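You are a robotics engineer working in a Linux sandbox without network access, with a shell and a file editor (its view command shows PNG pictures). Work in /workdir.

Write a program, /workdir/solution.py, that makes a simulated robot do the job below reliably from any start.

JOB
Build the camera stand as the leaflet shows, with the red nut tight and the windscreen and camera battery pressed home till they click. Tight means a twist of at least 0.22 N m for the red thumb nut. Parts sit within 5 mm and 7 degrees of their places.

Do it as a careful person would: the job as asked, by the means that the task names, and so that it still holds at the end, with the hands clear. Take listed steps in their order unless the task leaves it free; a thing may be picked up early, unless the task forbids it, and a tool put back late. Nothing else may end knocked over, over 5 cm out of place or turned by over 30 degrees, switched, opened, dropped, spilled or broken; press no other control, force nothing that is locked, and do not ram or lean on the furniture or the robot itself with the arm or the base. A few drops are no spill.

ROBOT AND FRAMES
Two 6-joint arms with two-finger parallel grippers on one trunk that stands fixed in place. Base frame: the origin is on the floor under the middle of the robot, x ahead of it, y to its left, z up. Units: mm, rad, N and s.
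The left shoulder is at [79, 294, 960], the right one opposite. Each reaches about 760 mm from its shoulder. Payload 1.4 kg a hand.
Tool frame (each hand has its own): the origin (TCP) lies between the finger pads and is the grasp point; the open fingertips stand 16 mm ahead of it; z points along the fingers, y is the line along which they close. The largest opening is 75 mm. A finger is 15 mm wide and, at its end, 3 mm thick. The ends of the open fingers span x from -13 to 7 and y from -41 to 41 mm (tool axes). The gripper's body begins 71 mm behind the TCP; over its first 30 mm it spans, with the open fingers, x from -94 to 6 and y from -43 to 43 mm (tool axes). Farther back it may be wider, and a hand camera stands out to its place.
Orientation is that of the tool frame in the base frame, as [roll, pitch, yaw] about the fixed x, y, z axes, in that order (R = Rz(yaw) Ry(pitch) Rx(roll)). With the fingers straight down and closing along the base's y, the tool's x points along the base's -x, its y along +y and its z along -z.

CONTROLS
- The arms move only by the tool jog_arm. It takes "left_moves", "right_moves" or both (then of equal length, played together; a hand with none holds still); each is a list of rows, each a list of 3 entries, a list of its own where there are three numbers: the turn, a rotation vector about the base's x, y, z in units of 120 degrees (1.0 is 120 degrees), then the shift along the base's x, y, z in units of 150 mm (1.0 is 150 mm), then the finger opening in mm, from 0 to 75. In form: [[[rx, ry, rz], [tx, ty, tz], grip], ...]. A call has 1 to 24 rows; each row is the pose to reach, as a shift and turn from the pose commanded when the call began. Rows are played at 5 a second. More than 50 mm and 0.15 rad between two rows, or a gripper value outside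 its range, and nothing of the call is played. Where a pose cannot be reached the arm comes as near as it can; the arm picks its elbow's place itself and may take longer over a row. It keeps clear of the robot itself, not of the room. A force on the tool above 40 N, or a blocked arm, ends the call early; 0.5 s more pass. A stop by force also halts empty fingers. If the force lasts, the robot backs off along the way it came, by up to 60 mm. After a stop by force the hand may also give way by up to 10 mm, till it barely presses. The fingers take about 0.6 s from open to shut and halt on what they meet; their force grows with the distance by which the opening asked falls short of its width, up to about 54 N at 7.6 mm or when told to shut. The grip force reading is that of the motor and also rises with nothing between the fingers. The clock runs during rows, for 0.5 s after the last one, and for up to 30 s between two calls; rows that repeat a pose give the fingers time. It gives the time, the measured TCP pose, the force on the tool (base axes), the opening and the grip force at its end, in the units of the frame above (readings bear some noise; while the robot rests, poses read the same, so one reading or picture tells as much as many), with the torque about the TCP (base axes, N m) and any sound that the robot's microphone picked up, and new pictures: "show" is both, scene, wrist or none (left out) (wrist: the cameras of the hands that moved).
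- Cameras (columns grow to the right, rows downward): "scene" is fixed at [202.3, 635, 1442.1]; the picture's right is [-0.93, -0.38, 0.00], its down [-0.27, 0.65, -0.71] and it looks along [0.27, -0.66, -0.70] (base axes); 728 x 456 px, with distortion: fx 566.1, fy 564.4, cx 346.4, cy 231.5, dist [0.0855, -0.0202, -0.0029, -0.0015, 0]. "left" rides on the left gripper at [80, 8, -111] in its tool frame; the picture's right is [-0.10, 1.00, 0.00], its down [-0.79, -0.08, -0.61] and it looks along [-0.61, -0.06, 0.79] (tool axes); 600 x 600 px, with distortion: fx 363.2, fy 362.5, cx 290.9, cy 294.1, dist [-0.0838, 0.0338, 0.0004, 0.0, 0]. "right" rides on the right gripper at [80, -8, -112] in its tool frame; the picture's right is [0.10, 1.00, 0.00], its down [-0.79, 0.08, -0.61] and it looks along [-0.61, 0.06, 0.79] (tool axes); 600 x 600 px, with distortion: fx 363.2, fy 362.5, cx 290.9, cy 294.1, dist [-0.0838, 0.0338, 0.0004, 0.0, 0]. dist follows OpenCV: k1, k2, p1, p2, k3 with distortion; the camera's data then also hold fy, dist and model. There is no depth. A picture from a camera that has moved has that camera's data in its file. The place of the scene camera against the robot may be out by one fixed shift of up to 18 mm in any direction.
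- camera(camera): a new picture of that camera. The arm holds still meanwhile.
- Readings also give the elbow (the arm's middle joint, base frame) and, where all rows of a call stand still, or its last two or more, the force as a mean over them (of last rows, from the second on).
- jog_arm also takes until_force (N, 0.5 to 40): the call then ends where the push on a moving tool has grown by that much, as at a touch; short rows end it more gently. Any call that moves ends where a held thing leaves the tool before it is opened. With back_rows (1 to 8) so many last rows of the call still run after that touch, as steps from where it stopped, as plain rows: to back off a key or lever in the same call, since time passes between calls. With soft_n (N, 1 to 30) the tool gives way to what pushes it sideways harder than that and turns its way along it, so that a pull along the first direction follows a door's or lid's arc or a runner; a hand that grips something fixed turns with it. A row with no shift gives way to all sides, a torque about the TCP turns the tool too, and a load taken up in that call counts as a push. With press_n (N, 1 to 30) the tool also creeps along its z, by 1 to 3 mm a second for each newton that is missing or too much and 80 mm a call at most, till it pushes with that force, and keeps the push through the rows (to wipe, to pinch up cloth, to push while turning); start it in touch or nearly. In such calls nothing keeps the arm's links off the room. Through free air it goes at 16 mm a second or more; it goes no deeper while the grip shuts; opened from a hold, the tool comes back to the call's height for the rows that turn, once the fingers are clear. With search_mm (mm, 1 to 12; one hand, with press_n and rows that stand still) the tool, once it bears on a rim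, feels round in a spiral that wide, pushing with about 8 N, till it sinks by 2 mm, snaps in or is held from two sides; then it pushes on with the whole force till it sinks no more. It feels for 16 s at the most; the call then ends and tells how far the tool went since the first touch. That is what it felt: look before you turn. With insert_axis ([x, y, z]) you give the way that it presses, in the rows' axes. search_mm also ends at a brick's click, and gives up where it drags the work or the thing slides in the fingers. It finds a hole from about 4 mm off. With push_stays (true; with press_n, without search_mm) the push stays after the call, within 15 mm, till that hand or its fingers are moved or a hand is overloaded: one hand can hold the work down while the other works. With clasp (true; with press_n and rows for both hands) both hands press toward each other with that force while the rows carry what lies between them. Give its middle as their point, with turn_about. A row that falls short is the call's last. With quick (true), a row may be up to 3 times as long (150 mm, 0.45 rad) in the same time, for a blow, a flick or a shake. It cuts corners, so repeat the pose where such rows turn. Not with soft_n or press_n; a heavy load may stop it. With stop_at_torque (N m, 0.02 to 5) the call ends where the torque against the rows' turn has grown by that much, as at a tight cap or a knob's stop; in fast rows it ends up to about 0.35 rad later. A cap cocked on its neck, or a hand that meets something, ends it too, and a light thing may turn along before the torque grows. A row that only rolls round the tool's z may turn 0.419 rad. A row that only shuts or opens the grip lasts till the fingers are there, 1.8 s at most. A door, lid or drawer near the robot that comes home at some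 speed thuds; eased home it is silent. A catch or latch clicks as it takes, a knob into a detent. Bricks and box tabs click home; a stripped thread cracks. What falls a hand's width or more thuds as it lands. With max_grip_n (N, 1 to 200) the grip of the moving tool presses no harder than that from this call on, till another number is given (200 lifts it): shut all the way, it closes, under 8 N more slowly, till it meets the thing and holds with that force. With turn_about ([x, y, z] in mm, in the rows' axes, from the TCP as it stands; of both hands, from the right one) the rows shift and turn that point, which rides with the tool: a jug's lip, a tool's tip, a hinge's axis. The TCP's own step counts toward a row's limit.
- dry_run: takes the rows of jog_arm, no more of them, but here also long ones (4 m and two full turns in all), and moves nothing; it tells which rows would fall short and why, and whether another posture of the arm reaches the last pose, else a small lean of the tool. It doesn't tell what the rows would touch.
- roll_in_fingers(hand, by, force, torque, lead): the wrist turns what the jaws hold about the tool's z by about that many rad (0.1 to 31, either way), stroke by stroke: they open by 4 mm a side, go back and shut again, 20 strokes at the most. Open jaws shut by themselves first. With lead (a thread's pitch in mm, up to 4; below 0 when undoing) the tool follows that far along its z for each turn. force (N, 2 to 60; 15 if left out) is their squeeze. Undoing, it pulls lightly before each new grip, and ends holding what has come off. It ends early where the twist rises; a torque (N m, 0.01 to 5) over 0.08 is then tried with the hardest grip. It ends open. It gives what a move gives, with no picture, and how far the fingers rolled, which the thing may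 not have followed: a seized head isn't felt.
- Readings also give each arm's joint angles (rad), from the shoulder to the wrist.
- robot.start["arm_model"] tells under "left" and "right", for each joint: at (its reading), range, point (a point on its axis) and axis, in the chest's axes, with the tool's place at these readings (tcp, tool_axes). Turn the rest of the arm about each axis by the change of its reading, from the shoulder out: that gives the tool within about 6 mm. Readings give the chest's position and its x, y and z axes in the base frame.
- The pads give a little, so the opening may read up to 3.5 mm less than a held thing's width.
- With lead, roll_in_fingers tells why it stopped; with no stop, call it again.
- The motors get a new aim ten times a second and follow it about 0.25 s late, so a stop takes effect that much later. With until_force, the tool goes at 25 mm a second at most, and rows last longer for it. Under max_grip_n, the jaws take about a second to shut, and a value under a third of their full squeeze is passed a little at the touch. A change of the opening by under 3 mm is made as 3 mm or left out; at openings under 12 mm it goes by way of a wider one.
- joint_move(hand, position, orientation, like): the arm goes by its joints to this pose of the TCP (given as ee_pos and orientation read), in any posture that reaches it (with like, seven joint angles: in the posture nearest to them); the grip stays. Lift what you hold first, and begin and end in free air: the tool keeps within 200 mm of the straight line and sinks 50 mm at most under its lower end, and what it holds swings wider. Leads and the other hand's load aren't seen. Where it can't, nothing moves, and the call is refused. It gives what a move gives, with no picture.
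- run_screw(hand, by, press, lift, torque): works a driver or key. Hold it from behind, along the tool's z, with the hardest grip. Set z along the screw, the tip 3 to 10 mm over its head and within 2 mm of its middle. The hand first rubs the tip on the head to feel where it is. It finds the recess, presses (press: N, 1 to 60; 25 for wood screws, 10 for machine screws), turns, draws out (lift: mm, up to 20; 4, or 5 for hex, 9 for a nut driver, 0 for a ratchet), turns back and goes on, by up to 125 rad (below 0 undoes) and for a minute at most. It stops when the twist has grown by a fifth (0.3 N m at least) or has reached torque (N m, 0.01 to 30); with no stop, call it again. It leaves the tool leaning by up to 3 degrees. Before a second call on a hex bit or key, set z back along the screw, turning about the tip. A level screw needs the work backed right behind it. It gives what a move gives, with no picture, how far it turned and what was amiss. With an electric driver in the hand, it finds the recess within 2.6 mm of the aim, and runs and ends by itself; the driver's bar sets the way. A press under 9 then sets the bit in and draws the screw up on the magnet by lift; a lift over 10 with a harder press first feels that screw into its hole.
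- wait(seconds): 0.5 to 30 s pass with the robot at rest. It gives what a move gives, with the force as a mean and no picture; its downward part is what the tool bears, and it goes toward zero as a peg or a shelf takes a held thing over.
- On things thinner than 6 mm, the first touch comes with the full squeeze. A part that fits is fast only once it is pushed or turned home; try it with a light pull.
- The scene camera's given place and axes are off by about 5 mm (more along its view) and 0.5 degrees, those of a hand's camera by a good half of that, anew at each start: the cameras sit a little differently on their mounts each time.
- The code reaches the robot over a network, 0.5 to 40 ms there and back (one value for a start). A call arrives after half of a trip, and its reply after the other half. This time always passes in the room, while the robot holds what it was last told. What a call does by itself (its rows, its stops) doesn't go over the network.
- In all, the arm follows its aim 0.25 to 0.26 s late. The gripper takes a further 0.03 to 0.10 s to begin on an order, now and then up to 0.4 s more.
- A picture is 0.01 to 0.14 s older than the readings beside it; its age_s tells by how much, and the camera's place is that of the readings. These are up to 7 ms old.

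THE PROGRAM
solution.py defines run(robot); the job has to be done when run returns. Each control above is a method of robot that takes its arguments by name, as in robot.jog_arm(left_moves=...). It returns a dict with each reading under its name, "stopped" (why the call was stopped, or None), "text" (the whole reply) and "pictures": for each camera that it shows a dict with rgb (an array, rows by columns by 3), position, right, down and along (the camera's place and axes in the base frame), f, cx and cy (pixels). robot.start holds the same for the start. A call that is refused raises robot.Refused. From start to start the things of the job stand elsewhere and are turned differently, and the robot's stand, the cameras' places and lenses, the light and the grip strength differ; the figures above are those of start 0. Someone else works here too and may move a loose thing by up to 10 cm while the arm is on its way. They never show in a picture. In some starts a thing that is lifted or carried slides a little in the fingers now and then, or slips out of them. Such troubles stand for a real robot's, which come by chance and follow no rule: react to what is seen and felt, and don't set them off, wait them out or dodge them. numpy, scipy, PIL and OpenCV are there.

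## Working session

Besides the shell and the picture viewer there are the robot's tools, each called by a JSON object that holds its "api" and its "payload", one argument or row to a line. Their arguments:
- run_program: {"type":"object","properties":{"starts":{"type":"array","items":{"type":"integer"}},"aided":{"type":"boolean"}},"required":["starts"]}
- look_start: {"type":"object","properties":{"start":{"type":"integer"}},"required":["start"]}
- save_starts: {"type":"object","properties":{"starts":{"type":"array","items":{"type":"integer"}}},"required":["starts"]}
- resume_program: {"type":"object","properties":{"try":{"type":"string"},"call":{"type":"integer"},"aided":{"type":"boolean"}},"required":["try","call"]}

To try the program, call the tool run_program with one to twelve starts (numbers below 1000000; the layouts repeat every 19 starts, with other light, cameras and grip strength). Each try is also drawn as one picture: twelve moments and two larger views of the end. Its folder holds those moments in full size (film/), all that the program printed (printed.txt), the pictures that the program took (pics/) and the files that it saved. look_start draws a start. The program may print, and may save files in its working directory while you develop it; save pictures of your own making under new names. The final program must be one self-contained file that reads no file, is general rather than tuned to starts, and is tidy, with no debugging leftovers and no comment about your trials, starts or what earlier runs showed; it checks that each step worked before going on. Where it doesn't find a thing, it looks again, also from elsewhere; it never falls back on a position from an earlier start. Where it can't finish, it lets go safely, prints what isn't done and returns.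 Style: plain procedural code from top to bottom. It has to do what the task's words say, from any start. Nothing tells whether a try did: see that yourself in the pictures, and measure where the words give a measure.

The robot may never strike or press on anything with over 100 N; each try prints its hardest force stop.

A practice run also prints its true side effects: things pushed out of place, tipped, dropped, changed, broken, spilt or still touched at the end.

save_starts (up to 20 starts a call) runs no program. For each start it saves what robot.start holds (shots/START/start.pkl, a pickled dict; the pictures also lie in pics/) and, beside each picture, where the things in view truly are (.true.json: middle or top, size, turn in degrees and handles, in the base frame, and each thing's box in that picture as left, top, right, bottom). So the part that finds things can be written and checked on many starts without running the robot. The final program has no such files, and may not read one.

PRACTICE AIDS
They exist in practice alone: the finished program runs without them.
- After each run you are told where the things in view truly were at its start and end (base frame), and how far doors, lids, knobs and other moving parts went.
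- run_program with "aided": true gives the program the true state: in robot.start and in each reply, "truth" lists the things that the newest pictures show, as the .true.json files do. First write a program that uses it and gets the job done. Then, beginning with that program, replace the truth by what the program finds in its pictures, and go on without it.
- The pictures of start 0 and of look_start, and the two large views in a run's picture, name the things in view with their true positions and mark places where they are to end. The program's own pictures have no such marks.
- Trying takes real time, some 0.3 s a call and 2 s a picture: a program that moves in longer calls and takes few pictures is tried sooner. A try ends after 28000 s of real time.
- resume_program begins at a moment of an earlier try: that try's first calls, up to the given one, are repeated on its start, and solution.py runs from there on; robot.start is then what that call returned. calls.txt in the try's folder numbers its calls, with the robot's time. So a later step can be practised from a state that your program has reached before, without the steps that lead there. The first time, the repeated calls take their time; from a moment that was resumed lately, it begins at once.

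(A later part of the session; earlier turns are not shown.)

```bash
cd /workdir; cat src/a_geometry.py src/b_models.py src/c_arm.py
```

```text
"""Builds the camera stand of the leaflet with two arms and their hand cameras.

All planning is done in the kit frame: its origin lies on the kit board under the middle of the
stand plate, x points to the sockets and z up. Poses are 4 x 4 matrices, lengths are in mm.
"""
from copy import copy
from functools import cache
from itertools import product
from types import SimpleNamespace

import cv2
import numpy as np
from scipy.linalg import block_diag
from scipy.spatial.transform import Rotation

HANDS = ("left", "right")
OTHER = {"left": "right", "right": "left"}
SIDE = {"left": 1, "right": -1}
X, Y, Z = np.eye(3)


class Trouble(Exception):
    """A step did not go as it should."""


# ---------------------------------------------------------------- poses

def frame(p=(0, 0, 0), R=None):
    T = np.eye(4)
    T[:3, 3] = p
    if R is not None:
        T[:3, :3] = R
    return T


def inv(T):
    return np.linalg.inv(T)


def carry(T, points):
    return np.asarray(points, float) @ T[:3, :3].T + T[:3, 3]


def turn(rotvec):
    return cv2.Rodrigues(np.asarray(rotvec, float))[0]


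def rotvec(T):
    return Rotation.from_matrix(T[:3, :3]).as_rotvec()


def spin(axis, degrees):
    return frame(R=turn(np.radians(degrees) * np.asarray(axis, float)))


def unit(v):
    return v / np.maximum(np.linalg.norm(v, axis=-1, keepdims=True), 1e-12)


def nudge(T, step):
    """T after a shift and a turn along its own axes."""
    return T @ frame(step[:3], turn(step[3:6]))


def gap(A, B):
    """The step that nudges A to B."""
    D = inv(A) @ B
    return np.r_[D[:3, 3], rotvec(D)]


def shove(T, step):
    """T after a shift and a turn about its origin along the outer axes."""
    return frame(T[:3, 3] + step[:3], turn(step[3:6]) @ T[:3, :3])


def apart(A, B):
    """The step that shoves A to B."""
    return np.r_[B[:3, 3] - A[:3, 3], rotvec(B[:3, :3] @ A[:3, :3].T)]


def raised(T, height):
    return frame(height * Z) @ T


def size(step):
    """Length in mm and angle in degrees of a step."""
    return np.linalg.norm(step[:3]), np.degrees(np.linalg.norm(step[3:6]))


def alike(poses, T, mm, degrees):
    return ((np.linalg.norm(poses[:, :3, 3] - T[:3, 3], axis=1) < mm)
            & ((poses[:, :3, :3] * T[:3, :3]).sum((1, 2)) > 1 + 2 * np.cos(np.radians(degrees))))


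# ---------------------------------------------------------------- shapes made of convex pieces

def ring(radius, sides, z, at=(0, 0)):
    a = (np.arange(sides) + 0.5) * 2 * np.pi / sides
    return np.c_[at[0] + radius * np.cos(a), at[1] + radius * np.sin(a), np.full(sides, z)]


def rect(x0, x1, y0, y1, z):
    return np.array([[x0, y0, z], [x1, y0, z], [x1, y1, z], [x0, y1, z]], float)


def square(hx, hy, z, at=(0, 0)):
    return rect(at[0] - hx, at[0] + hx, at[1] - hy, at[1] + hy, z)


def upright(x, hy, z0, z1):
    return np.array([[x, -hy, z0], [x, hy, z0], [x, hy, z1], [x, -hy, z1]], float)


def prism(low, high):
    """A convex solid between two outlines. An edge is its two ends and its two faces' normals."""
    low2, high2, n = np.roll(low, -1, 0), np.roll(high, -1, 0), len(low)
    caps = [np.cross(o[1] - o[0], o[2] - o[0]) for o in (low, high)]
    normals = unit(np.vstack([np.cross(high2 - low, high - low2)] + caps))
    on = np.vstack([(low + low2 + high + high2) / 4, low[0], high[0]])
    normals *= np.sign(((on - (low.mean(0) + high.mean(0)) / 2) * normals).sum(1))[:, None]
    walls = normals[:-2]
    edges = np.concatenate([np.stack([low, low2, walls, np.tile(normals[-2], (n, 1))], 1),
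                            np.stack([high, high2, walls, np.tile(normals[-1], (n, 1))], 1),
                            np.stack([low, high, walls, np.roll(walls, 1, 0)], 1)])
    return dict(edges=edges, planes=np.c_[normals, (on * normals).sum(1)], low=low, high=high)


def box(x0, x1, y0, y1, z0, z1):
    return prism(rect(x0, x1, y0, y1, z0), rect(x0, x1, y0, y1, z1))


def block(hx, hy, z0, z1, at=(0, 0)):
    return prism(square(hx, hy, z0, at), square(hx, hy, z1, at))


def drum(radius, z0, z1, at=(0, 0), sides=20):
    return prism(ring(radius, sides, z0, at), ring(radius, sides, z1, at))


def mark(outline, normal):
    """An outline drawn on a face."""
    normals = np.broadcast_to(normal, outline.shape)
    return dict(edges=np.stack([outline, np.roll(outline, -1, 0), normals, normals], 1))


def band(radius, z0, z1):
    """A stripe round the top of a drum."""
    stripe = drum(radius, z0, z1)
    return dict(mark(stripe["low"], stripe["planes"][:-2, :3]), low=stripe["low"], high=stripe["high"])


def mouth(rim, throat):
    """The two outlines of a chamfered hole."""
    slope = -prism(throat, rim)["planes"][:-2, :3]
    out = np.tile(unit(rim.mean(0) - throat.mean(0)), (len(rim), 1))
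    return dict(sunk=True, edges=np.concatenate([np.stack([rim, np.roll(rim, -1, 0), out, out], 1),
                                                 np.stack([throat, np.roll(throat, -1, 0), out, slope], 1)]))


def solid(pieces):
    """The pieces' bounding planes, for tests of distance and sight."""
    pieces = [p for p in pieces if "planes" in p]
    corners = np.vstack([np.vstack([p["low"], p["high"]]) for p in pieces])
    middle = (corners.min(0) + corners.max(0)) / 2
    return SimpleNamespace(planes=np.vstack([p["planes"] for p in pieces]), corners=corners, middle=middle,
                           pieces=pieces, first=np.cumsum([0] + [len(p["planes"]) for p in pieces[:-1]]),
                           radius=np.linalg.norm(corners - middle, axis=1).max())


def grown(S, by):
    S = copy(S)
    S.planes = S.planes + [0, 0, 0, by]
    S.corners = np.vstack([S.corners + by * way for way in (X, Y, Z, -X, -Y, -Z)])
    return S


def distance(S, points):
    """How far the points lie outside a solid (below 0 inside; a little short near corners)."""
    return np.maximum.reduceat(S.planes[:, :3] @ points.T - S.planes[:, 3:], S.first).min(0)


def skin(pieces, step):
    """Points spread over the pieces' surfaces."""
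    points = []
    for p in (p for p in pieces if "planes" in p):
        low, high = p["low"], p["high"]
        count = np.ceil(np.linalg.norm(np.roll(low, -1, 0) - low, axis=1) / step).astype(int)
        loops = [np.vstack([np.linspace(a, b, k, endpoint=False) for a, b, k in zip(o, np.roll(o, -1, 0), count)])
                 for o in (low, high)]
        points += list(np.linspace(*loops, int(np.linalg.norm(high[0] - low[0]) / step) + 2))
        for loop in loops:
            points += list(np.linspace(loop.mean(0), loop, int(np.linalg.norm(loop[0] - loop.mean(0)) / step) + 1,
                                       endpoint=False))
    points = np.vstack(points)
    return points[np.unique(np.round(points / (0.6 * step)), axis=0, return_index=True)[1]]


def shape(pieces, step=1.5):
    """A solid with points along the edges that a camera can see."""
    S = solid(pieces)
    edges = np.concatenate([p["edges"] for p in pieces])
    piece = np.concatenate([np.full(len(p["edges"]), i) for i, p in enumerate(pieces)])
    drawn = np.array(["planes" not in p for p in pieces])[piece]
    steps = np.array([p.get("step", step) for p in pieces])[piece]
    count = np.maximum(1, np.round(np.linalg.norm(edges[:, 1] - edges[:, 0], axis=1) / steps)).astype(int)
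    i = np.repeat(np.arange(len(edges)), count)
    along = edges[i, 1] - edges[i, 0]
    P = edges[i, 0] + np.concatenate([(np.arange(c) + 0.5) / c for c in count])[:, None] * along
    across = np.cross(unit(along), edges[i, 2])
    filled = sum((distance(S, P + 0.2 * (np.cos(a) * edges[i, 2] + np.sin(a) * across)) < 0).astype(int)
                 for a in (np.arange(16) + 0.5) * np.pi / 8)
    keep = drawn[i] | ((filled != 8) & (filled < 16))
    i = i[keep]
    S.P, S.tangent, S.N1, S.N2 = P[keep], unit(along[keep]), edges[i, 2], edges[i, 3]
    S.drawn, S.piece = drawn[i], piece[i]
    S.sunk = np.array(["sunk" in p for p in pieces])[S.piece]
    S.sharp = S.drawn | ((S.N1 * S.N2).sum(1) < 0.75)
    S.pieces = pieces
    return S


def hidden(S, points, eye, grow):
    """Which points the solid, grown by so much, hides from the eye."""
    normals, offsets = S.planes[:, :3], S.planes[:, 3:] + grow
    a = normals @ points.T - offsets
    b = normals @ eye[:, None] - offsets - a
    t = -a / np.where(np.abs(b) < 1e-9, 1e-9, b)
    enter = np.maximum.reduceat(np.where(b < 0, t, 0), S.first)
    leave = np.minimum.reduceat(np.where(b >= 0, t, 1), S.first)
    return (np.maximum(enter, 0) < np.minimum(leave, 1)).any(0)


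# ---------------------------------------------------------------- the gripper

def finger(side):
    """A finger of the shut gripper: its tip, its middle and its root."""
    cuts = [rect(x0, x1, side * y0, side * y1, z) for z, x0, x1, y0, y1 in (
        (15.7, -6.3, 5.6, 0.2, 2.9), (-11.6, -29.1, 6.1, 0.6, 7.5), (-50.3, -48.6, 6.4, 4.4, 23.2))]
    return [prism(cuts[1], cuts[0]), prism(cuts[2], cuts[1]), box(-94, 7, side * 2, side * 28, -71, -52)]


def moved(pieces, T):
    return [prism(carry(T, p["low"]), carry(T, p["high"])) for p in pieces]


def limb(a, b, radius):
    z = unit(b - a)
    x = unit(np.cross(z, [0.3, 0.5, 0.8]))
    return moved([drum(radius, -radius / 2, np.linalg.norm(b - a) + radius / 2, sides=8)],
                 frame(a, np.c_[x, np.cross(z, x), z]))[0]


FINGERS = {side: finger(side) for side in (1, -1)}
PALM = [box(-94, 7, -48, 48, -104, -62), drum(42, -166, -104, (-44, 0), 10), box(0, 75, -14, 14, -140, -120),
        *moved([block(17, 24, -27, 3)], frame((80, 0, -111)) @ spin(Y, -37.7))]
FINGER_SKIN = {side: np.vstack([skin(f[:1], 5), skin(f[1:2], 10), skin(f[2:], 20)]) for side, f in FINGERS.items()}
PALM_SKIN = skin(PALM, 22)
WIDEST = 75.0


@cache
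def gripper(opening, bare=False):
    """The gripper; bare, it is as much of it as its own camera can see."""
    return solid(PALM[:1 if bare else None] + [
        p for side, f in FINGERS.items() for p in moved(f, frame(side * opening / 2 * Y))])


OUTERMOST = gripper(0).corners


def gripper_skin(opening):
    return np.vstack([PALM_SKIN] + [points + side * opening / 2 * Y for side, points in FINGER_SKIN.items()])


# ---------------------------------------------------------------- the kit and what stands round it

def painted(piece, colour, step=1.5):
    return dict(piece, colour=colour, step=step)


def socket(half, bore, z0, z1, at):
    return [painted(block(half, half, z0, z1, at), "dark"),
            mouth(square(bore + 2, bore + 2, z1, at), square(bore, bore, z1 - 2, at))]


PLATE_TOP, TABLE_TOP = 7.0, -5.0
LAMP_SOCKET, POST_SOCKET, MIC_SOCKET = (62.3, 76.1), (62.3, 0), (62.3, -76.2)
BOARD, PLATE, GREEN = (-160, 180, -310, 310), (-85, 85, -105, 105), (-78.2, 34.7, -92.4, 92.4)
KIT = shape([
    painted(mark(rect(*GREEN, PLATE_TOP), Z), "green", 3),
    painted(box(*BOARD, TABLE_TOP, 0), None, 8),
    painted(box(*PLATE, 0, PLATE_TOP), "dark", 4),
    *socket(8.8, 4.2, PLATE_TOP, 33.3, LAMP_SOCKET),
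    *socket(16.8, 10.3, PLATE_TOP, 43.3, POST_SOCKET),
    painted(drum(12.95, PLATE_TOP, 33.4, MIC_SOCKET), "dark"),
    mouth(ring(10.2, 20, 33.4, MIC_SOCKET), ring(8.1, 20, 31.3, MIC_SOCKET)),
    painted(block(17.8, 17.8, 0, 25.5, (105, 175)), "dark", 2.5),
    painted(block(11.9, 11.9, 0, 25.6, (105, -180)), "dark", 2.5),
    painted(drum(13.9, 0, 25, (120, -270)), "dark", 2.5),
    painted(block(7.9, 31.9, 0, 15.8, (30, -255)), "dark", 2.5),
    painted(block(19, 19, 0, 22.6, (-90, -165)), "dark", 2.5),
    painted(block(9.5, 16.5, 0, 10, (-90, -250)), "dark", 2.5)])
FIXTURES = [solid([p]) for p in KIT.pieces[3:] if "planes" in p]
LEAFLET = solid([prism(rect(193, 420, -260, 260, TABLE_TOP), rect(385, 420, -260, 260, 268))])
TRAY_AREA = (185, 400, 225, 530)
TRAY = solid([box(*TRAY_AREA, TABLE_TOP, 45)])


def within(area, points, grow=0.0):
    x, y = points[..., 0], points[..., 1]
    return (x > area[0] - grow) & (x < area[1] + grow) & (y > area[2] - grow) & (y < area[3] + grow)


def level_grid(area, step, height):
    return np.stack(np.meshgrid(np.arange(area[0], area[1], step), np.arange(area[2], area[3], step), float(height)),
                    -1)[:, :, 0]


def ground(points, grow=0.0):
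    """Height of the plate, the board or the table under the points."""
    return np.where(within(PLATE, points, grow), PLATE_TOP, np.where(within(BOARD, points, grow), 0, TABLE_TOP))


# ---------------------------------------------------------------- the parts, each as it stands in the stand

def lamp_pieces():
    head = [box(-4.7, 11, -30.8, 30.8, 64.5, 103.7), box(-12, -4.7, -30.8, 30.8, 64.5, 67)]
    for s in (1, -1):
        head += [box(-12, -4.7, s * 27.7, s * 30.8, 67, 104), box(-12, -8.8, s * 24, s * 27.7, 67, 104)]
    return [painted(p, "dark") for p in head] + [
        painted(block(4, 4, 0, 64.5), "silver"), painted(mark(upright(-4.7, 26.5, 68.7, 101), -X), "light")]


def arm_pieces():
    pieces = [box(-54, 16, -16, 16, 0, 14.6), block(26, 26, 0, 14.6, (-80, 0))]
    for a, b in ((1, 1), (1, -1), (-1, 1), (-1, -1)):
        pieces += [box(-80 + a * 20.7, -80 + a * 23.2, b * 13.5, b * 23.2, 14.6, 20.8),
                   box(-80 + a * 13.5, -80 + a * 20.7, b * 20.7, b * 23.2, 14.6, 20.8)]
    holes = [mark(outline, normal) for z, normal in ((14.6, Z), (0, -Z))
             for outline in (square(6.1, 6.1, z), ring(13.4, 24, z, (-80, 0)))]
    return [painted(p, "blue") for p in pieces] + holes


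def part(pieces, colour, turns, rests, grips, **more):
    """A part looks the same after each of its turns, and can lie with any of its rests' sides down.

    A grip is a point between the fingertips, the axis along which they close, the width there and a cost.
    """
    S = shape(pieces)
    S.colour, S.turns, S.grips, S.skin = colour, turns, grips, skin(pieces, 4)
    S.rests = [lying(S, down) for down in rests]
    core = solid([p for p in pieces if p.get("colour") == colour])
    S.core, sides = core.middle, np.ptp(core.corners, axis=0)
    S.twins = [frame(S.core, R) @ frame(-S.core) for R in Rotation.create_group("O").as_matrix()
               if np.abs(np.abs(R @ sides) / sides - 1).max() < 0.15]
    vars(S).update(round=len(turns) > 8, firm=len(rests), holder=None, telltale=X, squeeze=200, give=0, slack=0,
                   rim=more["depth"], push=8, clicks=False, hollow=False, patch="light", play=(3.5, 5.5))
    vars(S).update(more)
    return S


def lying(S, down):
    """The pose of a part that lies with this side down and its middle over the origin."""
    down = unit(np.asarray(down, float))
    T = frame(R=Rotation.align_vectors([-Z], [down])[0].as_matrix())
    return frame(-carry(T, S.middle) * [1, 1, 0] - carry(T, S.corners)[:, 2].min() * Z) @ T


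def about_z(count):
    return [spin(Z, 360 * k / count) for k in range(count)]


def flat_turns(height):
    over = frame(height * Z) @ spin(X, 180)
    return about_z(2) + [T @ over for T in about_z(2)]


PARTS = {
    "lamp": part(
        lamp_pieces(), "dark", about_z(1), (-X, X, Y, -Y, Z),
        [((0, 0, 84), Y, 62, 0), ((0, 0, 94), Y, 62, 0.3), ((-0.5, 23, 84), X, 23, 1), ((-0.5, -23, 84), X, 23, 1),
         ((3.1, 0, 92), X, 15.7, 0.6), ((3, 19, 84), Z, 39.5, 0.8), ((3, -19, 84), Z, 39.5, 0.8),
         ((0, 0, 45), Y, 8, 0.6), ((0, 0, 45), X, 8, 0.6), ((0, 0, 22), Y, 8, 1.2), ((0, 0, 22), X, 8, 1.2)],
        holder=(105, -180, 0, 26), base="kit", seat=frame((*LAMP_SOCKET, PLATE_TOP)), depth=26.3),
    "diffuser": part(
        [painted(block(1.5, 27.5, 0, 51), "white")], "white", flat_turns(51),
        [X] + [X + slope * axis for slope in (0.4, 1, 3) for axis in (Y, Z)],
        [((0, y, z), X, 3, 0.3 + abs(y) / 60) for y in (-17, 0, 17) for z in (42, 9)]
        + [((0, 0, z), Y, 55, 0.5) for z in (44, 25.5, 7)] + [((0, y, 25.5), Z, 51, 0.7) for y in (-18, 0, 18)],
        holder=(30, -255, 0, 16), base="lamp", seat=frame((-8.2, 0, 67)), depth=37, slack=12, squeeze=20, firm=0),
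    "microphone": part(
        [painted(drum(8, 0, 88), "silver"), painted(band(8, 73, 88), "dark"),
         painted(prism(ring(8, 20, 88), ring(6, 20, 90)), "silver")], "silver", about_z(24), (X, -Z),
        [((0, 0, z), Y, 16, cost) for z, cost in ((58, 0), (74, 0.3), (35, 0.3), (14, 0.8))],
        holder=(120, -270, 0, 25), base="kit", seat=frame((*MIC_SOCKET, PLATE_TOP)), depth=26.4, patch="dark", firm=1),
    "windscreen": part(
        [painted(drum(15, 0, 38, sides=24), "orange")], "orange", about_z(24), (X, -Z, Z),
        [((0, 0, 22), Y, 30, 0), ((0, 0, 30), Y, 30, 0.5), ((0, 0, 9), Y, 30, 0.8), ((-5, 0, 19), Z, 38, 1.2)],
        base="microphone", seat=frame((0, 0, 65)), depth=23, slack=2, squeeze=8, give=6, telltale=Z, clicks=True,
        hollow=True),
    "post": part(
        [painted(p, "silver") for p in (block(10, 10, 0, 160.3), block(6, 6, 160.3, 173), drum(2.85, 173, 188, sides=12))],
        "silver", about_z(4), (X, -Z),
        [((0, 0, z), Y, 20, cost) for z, cost in ((95, 0), (120, 0.2), (145, 0.5), (70, 0.2), (35, 0.8))],
        holder=(105, 175, 0, 26), base="kit", seat=frame((*POST_SOCKET, PLATE_TOP)), depth=36.3, firm=1),
    "arm": part(
        arm_pieces(), "blue", about_z(1), (-Z, Z, (-0.1, 1, 0), (-0.1, -1, 0)),
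        [((x, 0, 9), Y, 32, cost) for x, cost in ((-15, 0), (-33, 0.2), (3, 0.3))]
        + [((-80, 0, 9), Y, 52, 1.2), ((-25, 0, 7.3), Z, 14.6, 1)],
        base="post", seat=frame((0, 0, 160.3)), depth=28, rim=12.7, play=(7.5, 8)),
    "nut": part(
        [painted(drum(16.6, 8, 22), "red"), painted(drum(8.8, 0, 8, sides=16), "dark")],
        "red", about_z(24), (-Z, Z, X),
        [((0, 0, 15), X, 33, 0), ((0, 0, 13), Z, 22, 1)],
        base="post", seat=frame((0, 0, 174.8)), depth=13.2, slack=5.5, play=(8.5, 8)),
    "camera": part(
        [painted(block(20, 20, 22, 58), "dark"), painted(drum(12, 0, 22), "dark"),
         mouth(square(7.4, 14.4, 58), square(5.9, 12.9, 56.5)), painted(mark(upright(-20, 16.3, 30.5, 54.2), -X), "light")],
        "dark", about_z(1), (-Z, Z, X, -X, Y, -Y),
        [((0, 0, 40), Y, 40, 0), ((0, 0, 40), X, 40, 0.1), ((0, 0, 48), Y, 40, 0.4), ((0, 0, 48), X, 40, 0.5),
         ((0, 0, 10), Y, 24, 1), ((0, 0, 10), X, 24, 1)],
        holder=(-90, -165, 2, 23), base="arm", seat=frame((-80, 0, -7.2)), depth=22),
    "battery": part(
        [painted(block(5.5, 12.5, 0, 33), "yellow")], "yellow", flat_turns(33), (X, Y, Z),
        [((x, 0, z), Y, 25, 0.2 * abs(x) / 4 + (z > 25) * 0.3) for x in (-4, 0, 4) for z in (22, 27)]
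        + [((4, 0, 16.5), Z, 33, 0.6), ((0, 0, 24), X, 11, 0.2)],
        base="camera", seat=frame((0, 0, 39)), depth=19, slack=2, push=28, clicks=True),
}


# ---------------------------------------------------------------- the arms' kinematics

LOWEST = np.array([-2.583, -1.535, 0.035, -1.535, 0.035, -2.059])
HIGHEST = np.array([3.019, 2.059, 3.054, 1.535, 3.106, 2.059])
UPPER_ARM, FOREARM, FOREARM_BEND, WRIST_LINK, WRIST_MOTOR = 264.0, 252.24, 0.24017, 73.9, 44.0
WRIST_IN_TOOL = np.array([-44.0, 0, -166.35])
STIFFNESS = np.array([400, 400, 400, 12, 12, 12]) * 1000.0


def forward(hand, q):
    """Tool poses in the base frame for rows of joint angles, and the places of the arm's joints."""
    q, side = np.atleast_2d(q), SIDE[hand]
    heading = -side * q[:, 0]
    out = np.c_[np.cos(heading), np.sin(heading), 0 * heading]
    left = np.cross(Z, out)
    pitch = np.cumsum(q[:, 1:4], 1) - [0, FOREARM_BEND, 0]
    links = np.sin(pitch).T[:, :, None] * out + np.cos(pitch).T[:, :, None] * Z
    shoulder = np.array([60, 300 * side, 960]) + 20 * out
    elbow = shoulder + UPPER_ARM * links[0]
    bend = elbow + FOREARM * links[1]
    wrist = bend + WRIST_LINK * links[2]
    axis = np.cross(left, links[2])
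    z = np.sin(q[:, 4:5]) * links[2] - side * np.cos(q[:, 4:5]) * left
    x = np.cos(q[:, 5:6]) * axis - side * np.sin(q[:, 5:6]) * np.cross(z, axis)
    T = np.tile(np.eye(4), (len(q), 1, 1))
    T[:, :3, :3] = np.stack([x, np.cross(z, x), z], 2)
    T[:, :3, 3] = wrist - T[:, :3, :3] @ WRIST_IN_TOOL
    return T, np.stack([shoulder, elbow, bend, wrist, wrist - WRIST_MOTOR * axis], 1)


def backward(hand, T):
    """Joint angles for a stack of tool poses in the base frame; out of reach, the elbow's is below 0."""
    T, side = np.reshape(T, (-1, 4, 4)), SIDE[hand]
    x, z = T[:, :3, 0], T[:, :3, 2]
    wrist = T[:, :3, 3] + T[:, :3, :3] @ WRIST_IN_TOOL - [60, 300 * side, 960]
    heading = np.arctan2(wrist[:, 1], wrist[:, 0])
    out = np.c_[np.cos(heading), np.sin(heading), 0 * heading]
    left = np.cross(Z, out)
    last = np.arctan2((z * out).sum(1), z[:, 2]) % (2 * np.pi)
    ahead = (wrist * out).sum(1) - 20 - WRIST_LINK * np.sin(last)
    above = wrist[:, 2] - WRIST_LINK * np.cos(last)
    cosine = (ahead ** 2 + above ** 2 - UPPER_ARM ** 2 - FOREARM ** 2) / (2 * UPPER_ARM * FOREARM)
    knee = np.arccos(np.clip(cosine, -1, 1))
    lift = np.arctan2(ahead, above) - np.arctan2(FOREARM * np.sin(knee), UPPER_ARM + FOREARM * np.cos(knee))
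    axis = np.cos(last)[:, None] * out - np.sin(last)[:, None] * Z
    return np.c_[-side * heading, lift, np.where(cosine < 1, knee + FOREARM_BEND, 1 - cosine),
                 last - lift - knee - FOREARM_BEND, np.arccos(np.clip(-side * (z * left).sum(1), -1, 1)),
                 np.arctan2(-side * (x * np.cross(z, axis)).sum(1), (x * axis).sum(1))]


def leeway(q):
    """How far (rad) each posture is from the ends of the joints' ranges and from a stretched elbow."""
    room = np.minimum(q - LOWEST, HIGHEST - q)
    room[:, 2] = np.minimum(room[:, 2], (q[:, 2] - FOREARM_BEND - 0.25) / 3)
    room[:, 4] -= 0.25
    return room.min(1)
```

```bash
cd /workdir; cat src/d_vision.py src/e_hands.py src/f_motion.py
```

```text
# ---------------------------------------------------------------- pictures

def view(picture, hand):
    rgb = picture["rgb"].astype(np.float32)
    u, _, v = np.linalg.svd(np.c_[picture["right"], picture["down"], picture["along"]])
    return SimpleNamespace(
        hand=hand, given=frame(picture["position"], u @ v), rgb=cv2.GaussianBlur(rgb, (0, 0), 0.8),
        tone=cv2.GaussianBlur(16 * np.sqrt(rgb + 8), (0, 0), 0.6), dist=np.array(picture["dist"], float),
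        lens=np.array([[picture["f"], 0, picture["cx"]], [0, picture["fy"], picture["cy"]], [0, 0, 1]]),
        robot=[], maps={})


def project(V, points):
    """Pixels of points given in the camera's frame."""
    x, y = (points[..., k] / np.maximum(points[..., 2], 1) for k in (0, 1))
    r = np.minimum(x * x + y * y, 2.5)
    k1, k2, p1, p2 = V.dist[:4]
    scale = 1 + k1 * r + k2 * r * r
    return np.stack([V.lens[0, 0] * (x * scale + 2 * p1 * x * y + p2 * (r + 2 * x * x)) + V.lens[0, 2],
                     V.lens[1, 1] * (y * scale + p1 * (r + 2 * y * y) + 2 * p2 * x * y) + V.lens[1, 2]], -1)


def lens_pose(V):
    return V.tool @ V.mount


def pixels(V, points):
    return project(V, carry(inv(lens_pose(V)), points))


def on_level(V, places, height):
    """Where the rays through these pixels meet a level plane."""
    T = lens_pose(V)
    xy = cv2.undistortPoints(np.asarray(places, float).reshape(-1, 1, 2), V.lens, V.dist).reshape(-1, 2)
    rays = np.c_[xy, np.ones(len(xy))] @ T[:3, :3].T
    return T[:3, 3] + rays * ((height - T[2, 3]) / np.minimum(rays[:, 2], -1e-3))[:, None]


def sample(image, places):
    flat = places.reshape(-1, 2).astype(np.float32)
    padded = np.vstack([flat, np.zeros((1024 - len(flat) % 1024, 2), np.float32)]).reshape(-1, 1024, 2)
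    values = cv2.remap(image, padded, None, cv2.INTER_LINEAR, borderMode=cv2.BORDER_REPLICATE)
    return values.reshape((-1,) + image.shape[2:])[:len(flat)].reshape(places.shape[:-1] + image.shape[2:])


def in_sight(V, points, blockers):
    """Which points lie in the picture with none of the blockers, each a solid, a pose and a growth, in the way."""
    T = lens_pose(V)
    seen = carry(inv(T), points)
    places = project(V, seen)
    clear = (seen[:, 2] > 25) & (places > 3).all(1) & (places < np.array(V.rgb.shape[1::-1]) - 4).all(1)
    rays = unit(points - T[:3, 3])
    for S, pose, grow in blockers:
        middle = carry(pose, S.middle) - T[:3, 3]
        near = clear & (middle @ middle - np.maximum(rays @ middle, 0) ** 2 < (S.radius + grow + 1) ** 2)
        if near.any():
            back = inv(pose)
            clear[near] = ~hidden(S, carry(back, points[near]), carry(back, T[:3, 3]), grow)
    return clear


def edges_in_sight(V, S, pose, blockers):
    eye = carry(inv(pose), lens_pose(V)[:3, 3])
    toward = unit(eye - S.P)
    a, b = (toward * S.N1).sum(1), (toward * S.N2).sum(1)
    i = np.flatnonzero((((a > 0) != (b > 0)) & ~S.drawn) | (S.sharp & (a > 0.05) & (b > 0.05)))
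    lifted = S.P[i] + np.where(S.sunk[i, None], 7, 0) * toward[i]
    return i[in_sight(V, carry(pose, lifted), [(S, pose, -0.25)] + blockers)]


# ---------------------------------------------------------------- fitting edges

def body(S, pose, hand=None, spread=None, pivot=None):
    """A shape at a pose in the kit frame, or in a hand's tool frame.

    With a spread it may be fitted: by about so many mm and degrees along and about the pivot's axes.
    """
    return SimpleNamespace(shape=S, pose=pose, hand=hand, spread=spread, rivals=[],
                           pivot=frame(carry(pose, S.middle)) if pivot is None else pivot)


def find_edges(V, points, tangents, reach):
    """For model edge points in the camera's frame, the picture's strongest edges across them."""
    places = project(V, points)
    along = unit(project(V, points + 0.5 * tangents) - places)
    across = np.c_[-along[:, 1], along[:, 0]]
    steps = np.arange(-reach - 2, reach + 3.0)
    lines = places[:, None] + steps[:, None] * across[:, None]
    profile = sum(sample(V.tone, lines + k * along[:, None]) for k in (-1.5, 0, 1.5)) / 3
    slope = np.sqrt(((profile[:, 2:] - profile[:, :-2]) ** 2).mean(-1)) / 2
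    a, b, c = slope[:, :-2], slope[:, 1:-1], slope[:, 2:]
    offsets = steps[2:-2] + np.clip(0.5 * (a - c) / np.minimum(a - 2 * b + c, -1e-6), -0.5, 0.5)
    pull = np.stack([((project(V, points + 0.01 * e) - places) * across).sum(1) / 0.01 for e in np.eye(3)], 1)
    return offsets, np.where((b > a) & (b >= c) & (b > 1.5), np.minimum(b, 12), 0), pull


def settle(views, bodies, sigmas, others=(), start=np.zeros(6)):
    """Moves the views' hands and the free bodies till the bodies' edges lie on those in the pictures.

    Each body is told how many of its edge points were in sight, how many were met, and how far it went.
    """
    free = [b for b in bodies if b.spread is not None]
    slot = {id(item): slice(6 * k, 6 * k + 6) for k, item in enumerate(list(views) + free)}
    prior = block_diag(*[inv(V.doubt) for V in views],
                       *[np.diag(np.r_[b.spread[:3], np.radians(b.spread[3:])] ** -2.0) for b in free])
    x, first = np.zeros(len(prior)), {id(V): V.tool for V in views} | {id(b): b.pose for b in free}
    holder = {V.hand: V for V in views}
    x[:6], views[0].tool = start, nudge(views[0].tool, start)

    def parent(b):
        return holder[b.hand].tool if b.hand else np.eye(4)

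    for turn_number, sigma in enumerate(sigmas):
        if turn_number % 3 == 0:
            sights = [(V, b, edges_in_sight(V, b.shape, parent(b) @ b.pose, [
                (o.shape, parent(o) @ o.pose, 0.0 if o.shape is KIT else 0.7) for o in [*bodies, *others] if o is not b
            ] + [(o.shape, V.tool @ o.pose if o.hand else o.pose, 1.0) for o in V.robot]))
                for V in views for b in bodies]
        H, g = prior.copy(), -prior @ x
        for b in bodies:
            b.seen = b.met = 0
        for V, b, i in sights:
            if len(i) < 3:
                continue
            to_lens = inv(lens_pose(V)) @ parent(b)
            points = carry(to_lens @ b.pose, b.shape.P[i])
            offsets, peaks, pull = find_edges(V, points, b.shape.tangent[i] @ (to_lens @ b.pose)[:3, :3].T,
                                              int(2.5 * sigma) + 1)
            votes = peaks * np.exp(-offsets ** 2 / (2 * sigma ** 2))
            best = np.arange(len(i)), votes.argmax(1)
            weight = votes[best] / (votes.sum(1) + 1.5)
            b.seen += len(i)
            b.met += np.count_nonzero((np.abs(offsets[best]) < 1.2) & (weight > 0.25))
            J = np.zeros((len(i), len(x)))
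            for item, F, sign in ((V, inv(V.mount), -1), (holder.get(b.hand), to_lens, 1), (b, to_lens @ b.pivot, 1)):
                if id(item) in slot:
                    local = pull @ F[:3, :3]
                    J[:, slot[id(item)]] += sign * np.c_[local, np.cross(carry(inv(F), points), local)]
            weighted = J.T * (0.2 * weight / sigma ** 2)
            H, g = H + weighted @ J, g + weighted @ offsets[best]
        x = x + np.linalg.solve(H, g)
        for V in views:
            V.tool = nudge(first[id(V)], x[slot[id(V)]])
        for b in free:
            b.pose = nudge(b.pivot, x[slot[id(b)]]) @ inv(b.pivot) @ first[id(b)]
    doubt = inv(H)
    for item in [*views, *free]:
        item.went, item.left = x[slot[id(item)]], doubt[slot[id(item)], slot[id(item)]]
    for b in bodies:
        b.share = b.met / max(b.seen, 1)


# ---------------------------------------------------------------- where the hands truly are

# An arm's errors: offsets of its joints, their sag, the kit's place against the arm, and the joints' play.
OFFSETS, SAG, STAND, PLAY = slice(0, 6), slice(6, 12), slice(12, 18), slice(18, 24)
USUAL_ERRORS = np.r_[np.zeros(6), np.radians([0, 0.55, 0.15, 0.45, 0, 0]), np.zeros(12)]
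ERROR_SIZES = np.r_[np.radians([1, 1.2, 1.2, 2.5, 2.5, 2.5]), np.radians([0.01, 0.3, 0.3, 0.4, 0.3, 0.1]),
                    12, 12, 7, np.radians([0.3, 0.3, 2]), np.radians([0.05, 0.08, 0.08, 0.15, 0.15, 0.15])]
BACKLASH = np.radians(0.09)
PICTURE_ERROR = np.diag(np.r_[0.25, 0.25, 0.25, np.radians([0.05, 0.05, 0.05])] ** 2)


def new_hand(name, reading):
    hand = SimpleNamespace(name=name, errors=USUAL_ERRORS, doubt=np.diag(ERROR_SIZES ** 2), kit=None, mount=None,
                           mount_share=-1, white=None, grip=WIDEST, load=None, held_width=0, leans=False, shunned=[])
    take_reading(hand, reading)
    hand.aim, hand.q_seen = hand.read, hand.q
    return hand


def take_reading(hand, reading):
    hand.read = frame(reading[hand.name + "_ee_pos"],
                      Rotation.from_euler("xyz", reading[hand.name + "_orientation"]).as_matrix())
    hand.q = backward(hand.name, hand.read)[0]
    hand.width = max(reading[hand.name + "_width"], 0)
    hand.force = np.array(reading.get(hand.name + "_mean force", reading[hand.name + "_wrist_force"]))
    hand.torque = np.array(reading[hand.name + "_wrist_torque"])


def play_left(hand, q):
    """The share of the joints' play, as last seen, that still holds at these angles."""
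    return np.exp(-np.abs(q - hand.q_seen) / 0.25)


def joint_errors(hand, q, errors):
    T, joints = forward(hand.name, q)
    lever = (T @ [-40, 0, -110, 1])[:, None, :3] - joints[:, [0, 0, 1, 2, 3, 3]]
    left = np.cross(Z, unit(joints[:, 0] - [60, 300 * SIDE[hand.name], 960]))
    axes = np.stack([0 * left, left, left, left, np.cross(left, unit(joints[:, 3] - joints[:, 2])), T[:, :3, 2]], 1)
    moments = (np.cross(Z, lever) * axes).sum(2) / [1, 400, 300, 150, 100, 10]
    return errors[..., OFFSETS] + errors[..., SAG] * moments + errors[..., PLAY] * play_left(hand, q)


def kit_pose(hand):
    """The kit frame in the base frame, as this arm finds it."""
    return nudge(hand.kit, hand.errors[STAND])


def posture(hand):
    return hand.q + joint_errors(hand, hand.q, hand.errors)[0]


def tool_pose(hand):
    return inv(kit_pose(hand)) @ forward(hand.name, posture(hand))[0][0]


def postures_for(hand, poses):
    return backward(hand.name, kit_pose(hand) @ poses)


def readings_for(hand, q):
    """The poses that are read when the arm truly has these postures."""
    first = q - joint_errors(hand, q, hand.errors)
    return forward(hand.name, q - joint_errors(hand, first, hand.errors))[0]


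def expect(hand, V):
    """Gives a new view the pose that the arm's known errors lead one to expect, and its doubt."""
    keep = np.ones(24)
    keep[PLAY] = play_left(hand, hand.q)
    hand.errors, hand.q_seen = hand.errors * keep, hand.q
    hand.doubt = hand.doubt * np.outer(keep, keep) + np.diag((1 - keep ** 2) * ERROR_SIZES ** 2)
    trials = hand.errors + 1e-3 * np.diag(ERROR_SIZES)
    q = np.tile(hand.q, (24, 1))
    poses = forward(hand.name, q + joint_errors(hand, q, trials))[0]
    V.tool, V.mount = tool_pose(hand), hand.mount
    slopes = np.array([gap(V.tool, inv(nudge(hand.kit, e[STAND])) @ T) for e, T in zip(trials, poses)]).T
    slopes /= 1e-3 * ERROR_SIZES
    V.doubt = slopes @ hand.doubt @ slopes.T + np.outer(slopes[:, 0], slopes[:, 0]) * BACKLASH ** 2 + PICTURE_ERROR
    V.gain = hand.doubt @ slopes.T @ inv(V.doubt)


def learn(hand, V):
    """Takes what a fitted view shows into the arm's errors."""
    hand.errors = hand.errors + V.gain @ V.went
    hand.doubt = hand.doubt - V.gain @ (V.doubt - V.left) @ V.gain.T
    V.doubt = V.left


def fit_mount(hand, V):
    """Finds where the camera sits on its hand from the outlines of the fingers, unless that is known better."""
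    V = copy(V)
    V.tool, V.mount = inv(hand.read) @ V.given, np.eye(4)
    V.doubt = np.diag([3, 3, 5] + [0.004] * 3) ** 2
    fingers = [body(shape(f[:2]), frame(side * hand.width / 2 * Y)) for side, f in FINGERS.items()]
    for b in fingers:
        b.shape.sharp[:] = False
        b.shape.N1[b.shape.P[:, 2] < -45] = b.shape.N2[b.shape.P[:, 2] < -45] = 0
    for shift in sorted(product((0, -3, 3, -6, 6), (0, -3, 3, -6, 6), (0, -7, 7, -14, 14)), key=np.linalg.norm):
        trial = copy(V)
        settle([trial], fingers, (4, 3, 2, 2, 1.5, 1, 1, 0.7, 0.7), start=np.r_[shift, 0, 0, 0])
        share = np.mean([b.share for b in fingers])
        if share > hand.mount_share + 0.02:
            hand.mount, hand.mount_share = trial.tool, share


# ---------------------------------------------------------------- free room

SHELF = solid([box(-200, 163, -600, 600, 600, 872), box(-200, 135, -420, 420, 600, 925)])
LINK_RADIUS = 48.0


def place_of(job, b):
    return tool_pose(job.hands[b.hand]) @ b.pose if b.hand else b.pose


def arm_solids(hand, q=None, opening=None, bare=False):
    """The gripper and the links of an arm, each with its pose in the kit frame."""
    T, joints = forward(hand.name, posture(hand) if q is None else q)
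    back = inv(kit_pose(hand))
    links = solid([limb(a, b, LINK_RADIUS - 6) for a, b in zip(joints[0], joints[0, 1:])])
    return [(gripper(hand.width if opening is None else opening, bare), back @ T[0]), (links, back)]


def obstacles(job, hand, skip=(), other_arm=True):
    found = [(S, np.eye(4)) for S in (*FIXTURES, LEAFLET, TRAY)] + [(SHELF, inv(kit_pose(hand)))]
    found += [(b.shape, place_of(job, b)) for name, b in job.things.items()
              if name not in skip and b.hand != hand.name]
    return found + (arm_solids(job.hands[OTHER[hand.name]]) if other_arm else [])


def room(points, solids, cap=30.0, floor=True):
    """For each set of points, their least distance from the solids; the ground counts as a little farther."""
    flat = points.reshape(-1, 3)
    least = np.minimum(flat[:, 2] - ground(flat, 3) + 2.5, cap) if floor else np.full(len(flat), cap)
    x, y, z = np.ascontiguousarray(flat.T)
    for S, pose in solids:
        corners = carry(pose, S.corners)
        low, high = corners.min(0) - cap, corners.max(0) + cap
        near = np.flatnonzero((z < high[2]) & (x > low[0]) & (x < high[0]) & (y > low[1]) & (y < high[1]) & (z > low[2]))
        if len(near):
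            least[near] = np.minimum(least[near], distance(S, carry(inv(pose), flat[near])))
    return least.reshape(points.shape[:-1]).min(-1)


def spread_over(poses, points):
    return points @ poses[:, :3, :3].transpose(0, 2, 1) + poses[:, None, :3, 3]


def clearance(hand, q, solids, opening, load=None):
    """How near the arm comes to the solids in each posture."""
    T, joints = forward(hand.name, q)
    back = inv(kit_pose(hand))
    links = np.concatenate([np.linspace(joints[:, k], joints[:, k + 1], n, axis=1)[:, skip:]
                            for k, n, skip in ((0, 6, 3), (1, 7, 1), (2, 3, 1), (3, 2, 1))], 1)
    fingers = np.vstack([points + side * opening / 2 * Y for side, points in FINGER_SKIN.items()])
    least = np.minimum(room(spread_over(back @ T, fingers), solids), room(spread_over(back @ T, PALM_SKIN), solids, 34) - 4)
    if load is not None:
        least = np.minimum(least, room(spread_over(back @ T, load), solids))
    return np.minimum(least, room(carry(back, links), solids, 30 + LINK_RADIUS) - LINK_RADIUS)


def load_skin(job, hand):
    b = job.things.get(hand.load)
    return None if b is None else carry(b.pose, b.shape.skin[::3])


# ---------------------------------------------------------------- moving

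def absorb(job, reply):
    for hand in job.hands.values():
        take_reading(hand, reply)
    job.heard += reply["text"].lower()


def play(job, hand, poses, may_stop=False, **options):
    """Sends the tool through poses, given as they are read. Tells whether it was stopped on the way."""
    poses = [T for a, b in zip([hand.aim, *poses], poses) for T in steps_to(a, apart(a, b), 45, 0.14)]
    for k in range(0, len(poses), 24):
        steps = [apart(hand.aim, T) for T in poses[k:k + 24]]
        rows = [[(s[3:] / np.radians(120)).tolist(), (s[:3] / 150).tolist(), float(hand.grip)] for s in steps]
        reply = job.robot.jog_arm(**{hand.name + "_moves": rows}, **options)
        absorb(job, reply)
        aim, short = poses[k:k + 24][-1], "out of reach" in reply["text"]
        bumped, hand.leans = "leant on" in reply["text"] and not hand.leans, "leant on" in reply["text"]
        hand.aim = hand.read if reply["stopped"] or short and size(apart(hand.read, aim))[0] > 6 else aim
        if hand.load and hand.grip == 0 and lost_load(job, hand, reply):
            name, hand.load = hand.load, None
            forget(job, name)
            raise Trouble(f"the {name} slipped out of the {hand.name} hand")
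        if reply["stopped"]:
            if may_stop:
                return True
            raise Trouble(f"the {hand.name} arm was stopped: {reply['stopped']}")
        if bumped or short and size(apart(hand.read, aim))[0] > (6 if "other arm" in reply["text"] else 20):
            raise Trouble(f"the {hand.name} arm does not get through")
    return False


def forget(job, name):
    """Strikes a part from those whose places are known, and notes where to look for it first."""
    job.lost[name] = place_of(job, job.things.pop(name))


def lost_load(job, hand, reply):
    return hand.width < min(2, hand.held_width - 3) or "left the" in str(reply["stopped"])


def steps_to(start, step, length, angle=0.1):
    count = int(max(size(step)[0] / length, np.linalg.norm(step[3:]) / angle)) + 1
    return [shove(start, step * k / count) for k in range(1, count + 1)]


def reading_at(hand, pose):
    q = postures_for(hand, pose)
    if leeway(q)[0] < -0.06:
        raise Trouble(f"a pose is out of the {hand.name} arm's reach")
    return readings_for(hand, q)[0]


def glide(job, hand, pose, length=12.0, hold=1, **options):
    """Moves the tool in a straight line by as much as it is away from the pose."""
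    poses = steps_to(hand.aim, apart(hand.read, reading_at(hand, pose)), length)
    return play(job, hand, poses + poses[-1:] * hold, **options)


def home_in(job, hand, pose, tip):
    """Brings a point that rides with the tool onto its place against the joints' friction, each time from above."""
    goal, lever = reading_at(hand, pose), frame(tip)
    for gain in (0.9, 0.6, 0.5):
        error = apart(hand.read @ lever, goal @ lever)
        if np.linalg.norm(error[:2]) < 0.7 and abs(error[2]) < 2 and size(error)[1] < 1:
            return
        aim = shove(hand.aim @ lever, gain * error) @ inv(lever)
        play(job, hand, steps_to(hand.aim, apart(hand.aim, raised(aim, 12)), 8)
             + [raised(aim, height) for height in (12, 9, 6, 4, 2.5, 1.5, 0.7, 0)])


def twists(hand, q, tip):
    """For each posture, the joints' torques (N mm) that one newton downward at the tip calls for."""
    q = np.atleast_2d(q)[:, None] + 1e-4 * np.eye(7, 6, -1)
    heights = (forward(hand.name, q.reshape(-1, 6))[0][:, 2] @ np.r_[tip, 1]).reshape(-1, 7)
    return (heights[:, :1] - heights[:, 1:]) / 1e-4


def leaning(hand, pose, tip, force):
    """The command that makes the soft joints press straight down at the tip while the tool is read at this pose."""
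    q = backward(hand.name, pose)
    return forward(hand.name, q + force * twists(hand, q, tip) / STIFFNESS)[0][0]


def set_grip(job, hand, opening, **options):
    hand.grip = opening
    play(job, hand, [hand.aim] * 2, **options)


def between(hand, postures):
    """Closely spaced postures along straight lines in the joints, and how far along each one is."""
    q = [postures[0][None]]
    for a, b in zip(postures, postures[1:]):
        q.append(np.linspace(a, b, int(np.abs((b - a) * [650, 600, 450, 260, 220, 130]).max() / 14) + 2)[1:])
    q = np.vstack(q)
    T = forward(hand.name, q)[0]
    shifts = np.linalg.norm(np.diff(T[:, :3, 3], axis=0), axis=1)
    turns = np.linalg.norm(np.diff(T[:, :3, :3], axis=0), axis=(1, 2)) / np.sqrt(2)
    return q, np.r_[0, np.cumsum(np.maximum(shifts, 300 * turns) + 1e-6)]


def detours(hand, start, goal):
    """Lists of postures to pass through, the plainest first."""
    def lifted(q, height):
        up = backward(hand.name, raised(forward(hand.name, q)[0][0], height))
        return up[0] if leeway(up)[0] > 0.03 else q - [0, height / 450, 0, 0, 0, 0]

    yield []
    heights = (0, 40, 90, 160, 240)
    for a, b in sorted(((a, b) for a in heights for b in heights), key=sum)[1:]:
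        yield [lifted(start, a), lifted(goal, b)]
    chance = np.random.default_rng(0)
    for _ in range(120):
        middle = (start + goal) / 2 + chance.normal(size=6) * [0.4, 0.3, 0.3, 0.4, 0.4, 0.4] - [0, 0.45, 0, 0, 0, 0]
        yield [lifted(start, chance.choice(heights[:3])), middle, lifted(goal, chance.choice(heights[:3]))]


def travel(job, hand, pose, opening=None):
    """Takes the hand to a pose along a way that keeps clear of all that is known, slowly where it is close."""
    start, goal = posture(hand), postures_for(hand, pose)[0]
    solids, load = obstacles(job, hand), load_skin(job, hand)
    opening = hand.grip if opening is None else opening
    wide, best = max(hand.width, opening), None
    for through in detours(hand, start, goal):
        if through and leeway(np.array(through)).min() < 0:
            continue
        q, along = between(hand, [start, *through, goal])
        free = clearance(hand, q, solids, wide, load)
        needed = np.minimum(20, np.minimum(free[0] - 1 + 0.2 * along, free[-1] - 1 + 0.2 * (along[-1] - along)))
        spare = (free - needed).min()
        if best is None or spare > best[0]:
            best = spare, q, along, free
        if spare >= 0:
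            break
    spare, q, along, free = best
    if spare < -8:
        raise Trouble(f"no free way for the {hand.name} arm")
    marks = [0.0]
    while marks[-1] < along[-1]:
        near = free[np.abs(along - marks[-1]) < 40].min()
        marks.append(marks[-1] + min(np.clip(1.3 * near, 10, 36), 12 + 0.6 * marks[-1], 6 + 0.5 * (along[-1] - marks[-1])))
    poses = readings_for(hand, np.array([np.interp(marks[1:], along, angles) for angles in q.T]).T)
    slack = apart(hand.read, hand.aim)
    hand.grip = opening
    play(job, hand, [shove(T, slack * max(0, 0.8 - 0.2 * k)) for k, T in enumerate([*poses, *[poses[-1]] * 2])])
    hand.aim = shove(hand.aim, 0.3 * apart(hand.aim, hand.read))


def park(job, hand):
    """Takes the hand up and out to its own side."""
    rest = inv(kit_pose(hand)) @ frame((290, 420 * SIDE[hand.name], 1010)) @ spin(Y, 180)
    if size(apart(tool_pose(hand), rest))[0] > 30:
        travel(job, hand, rest)
```

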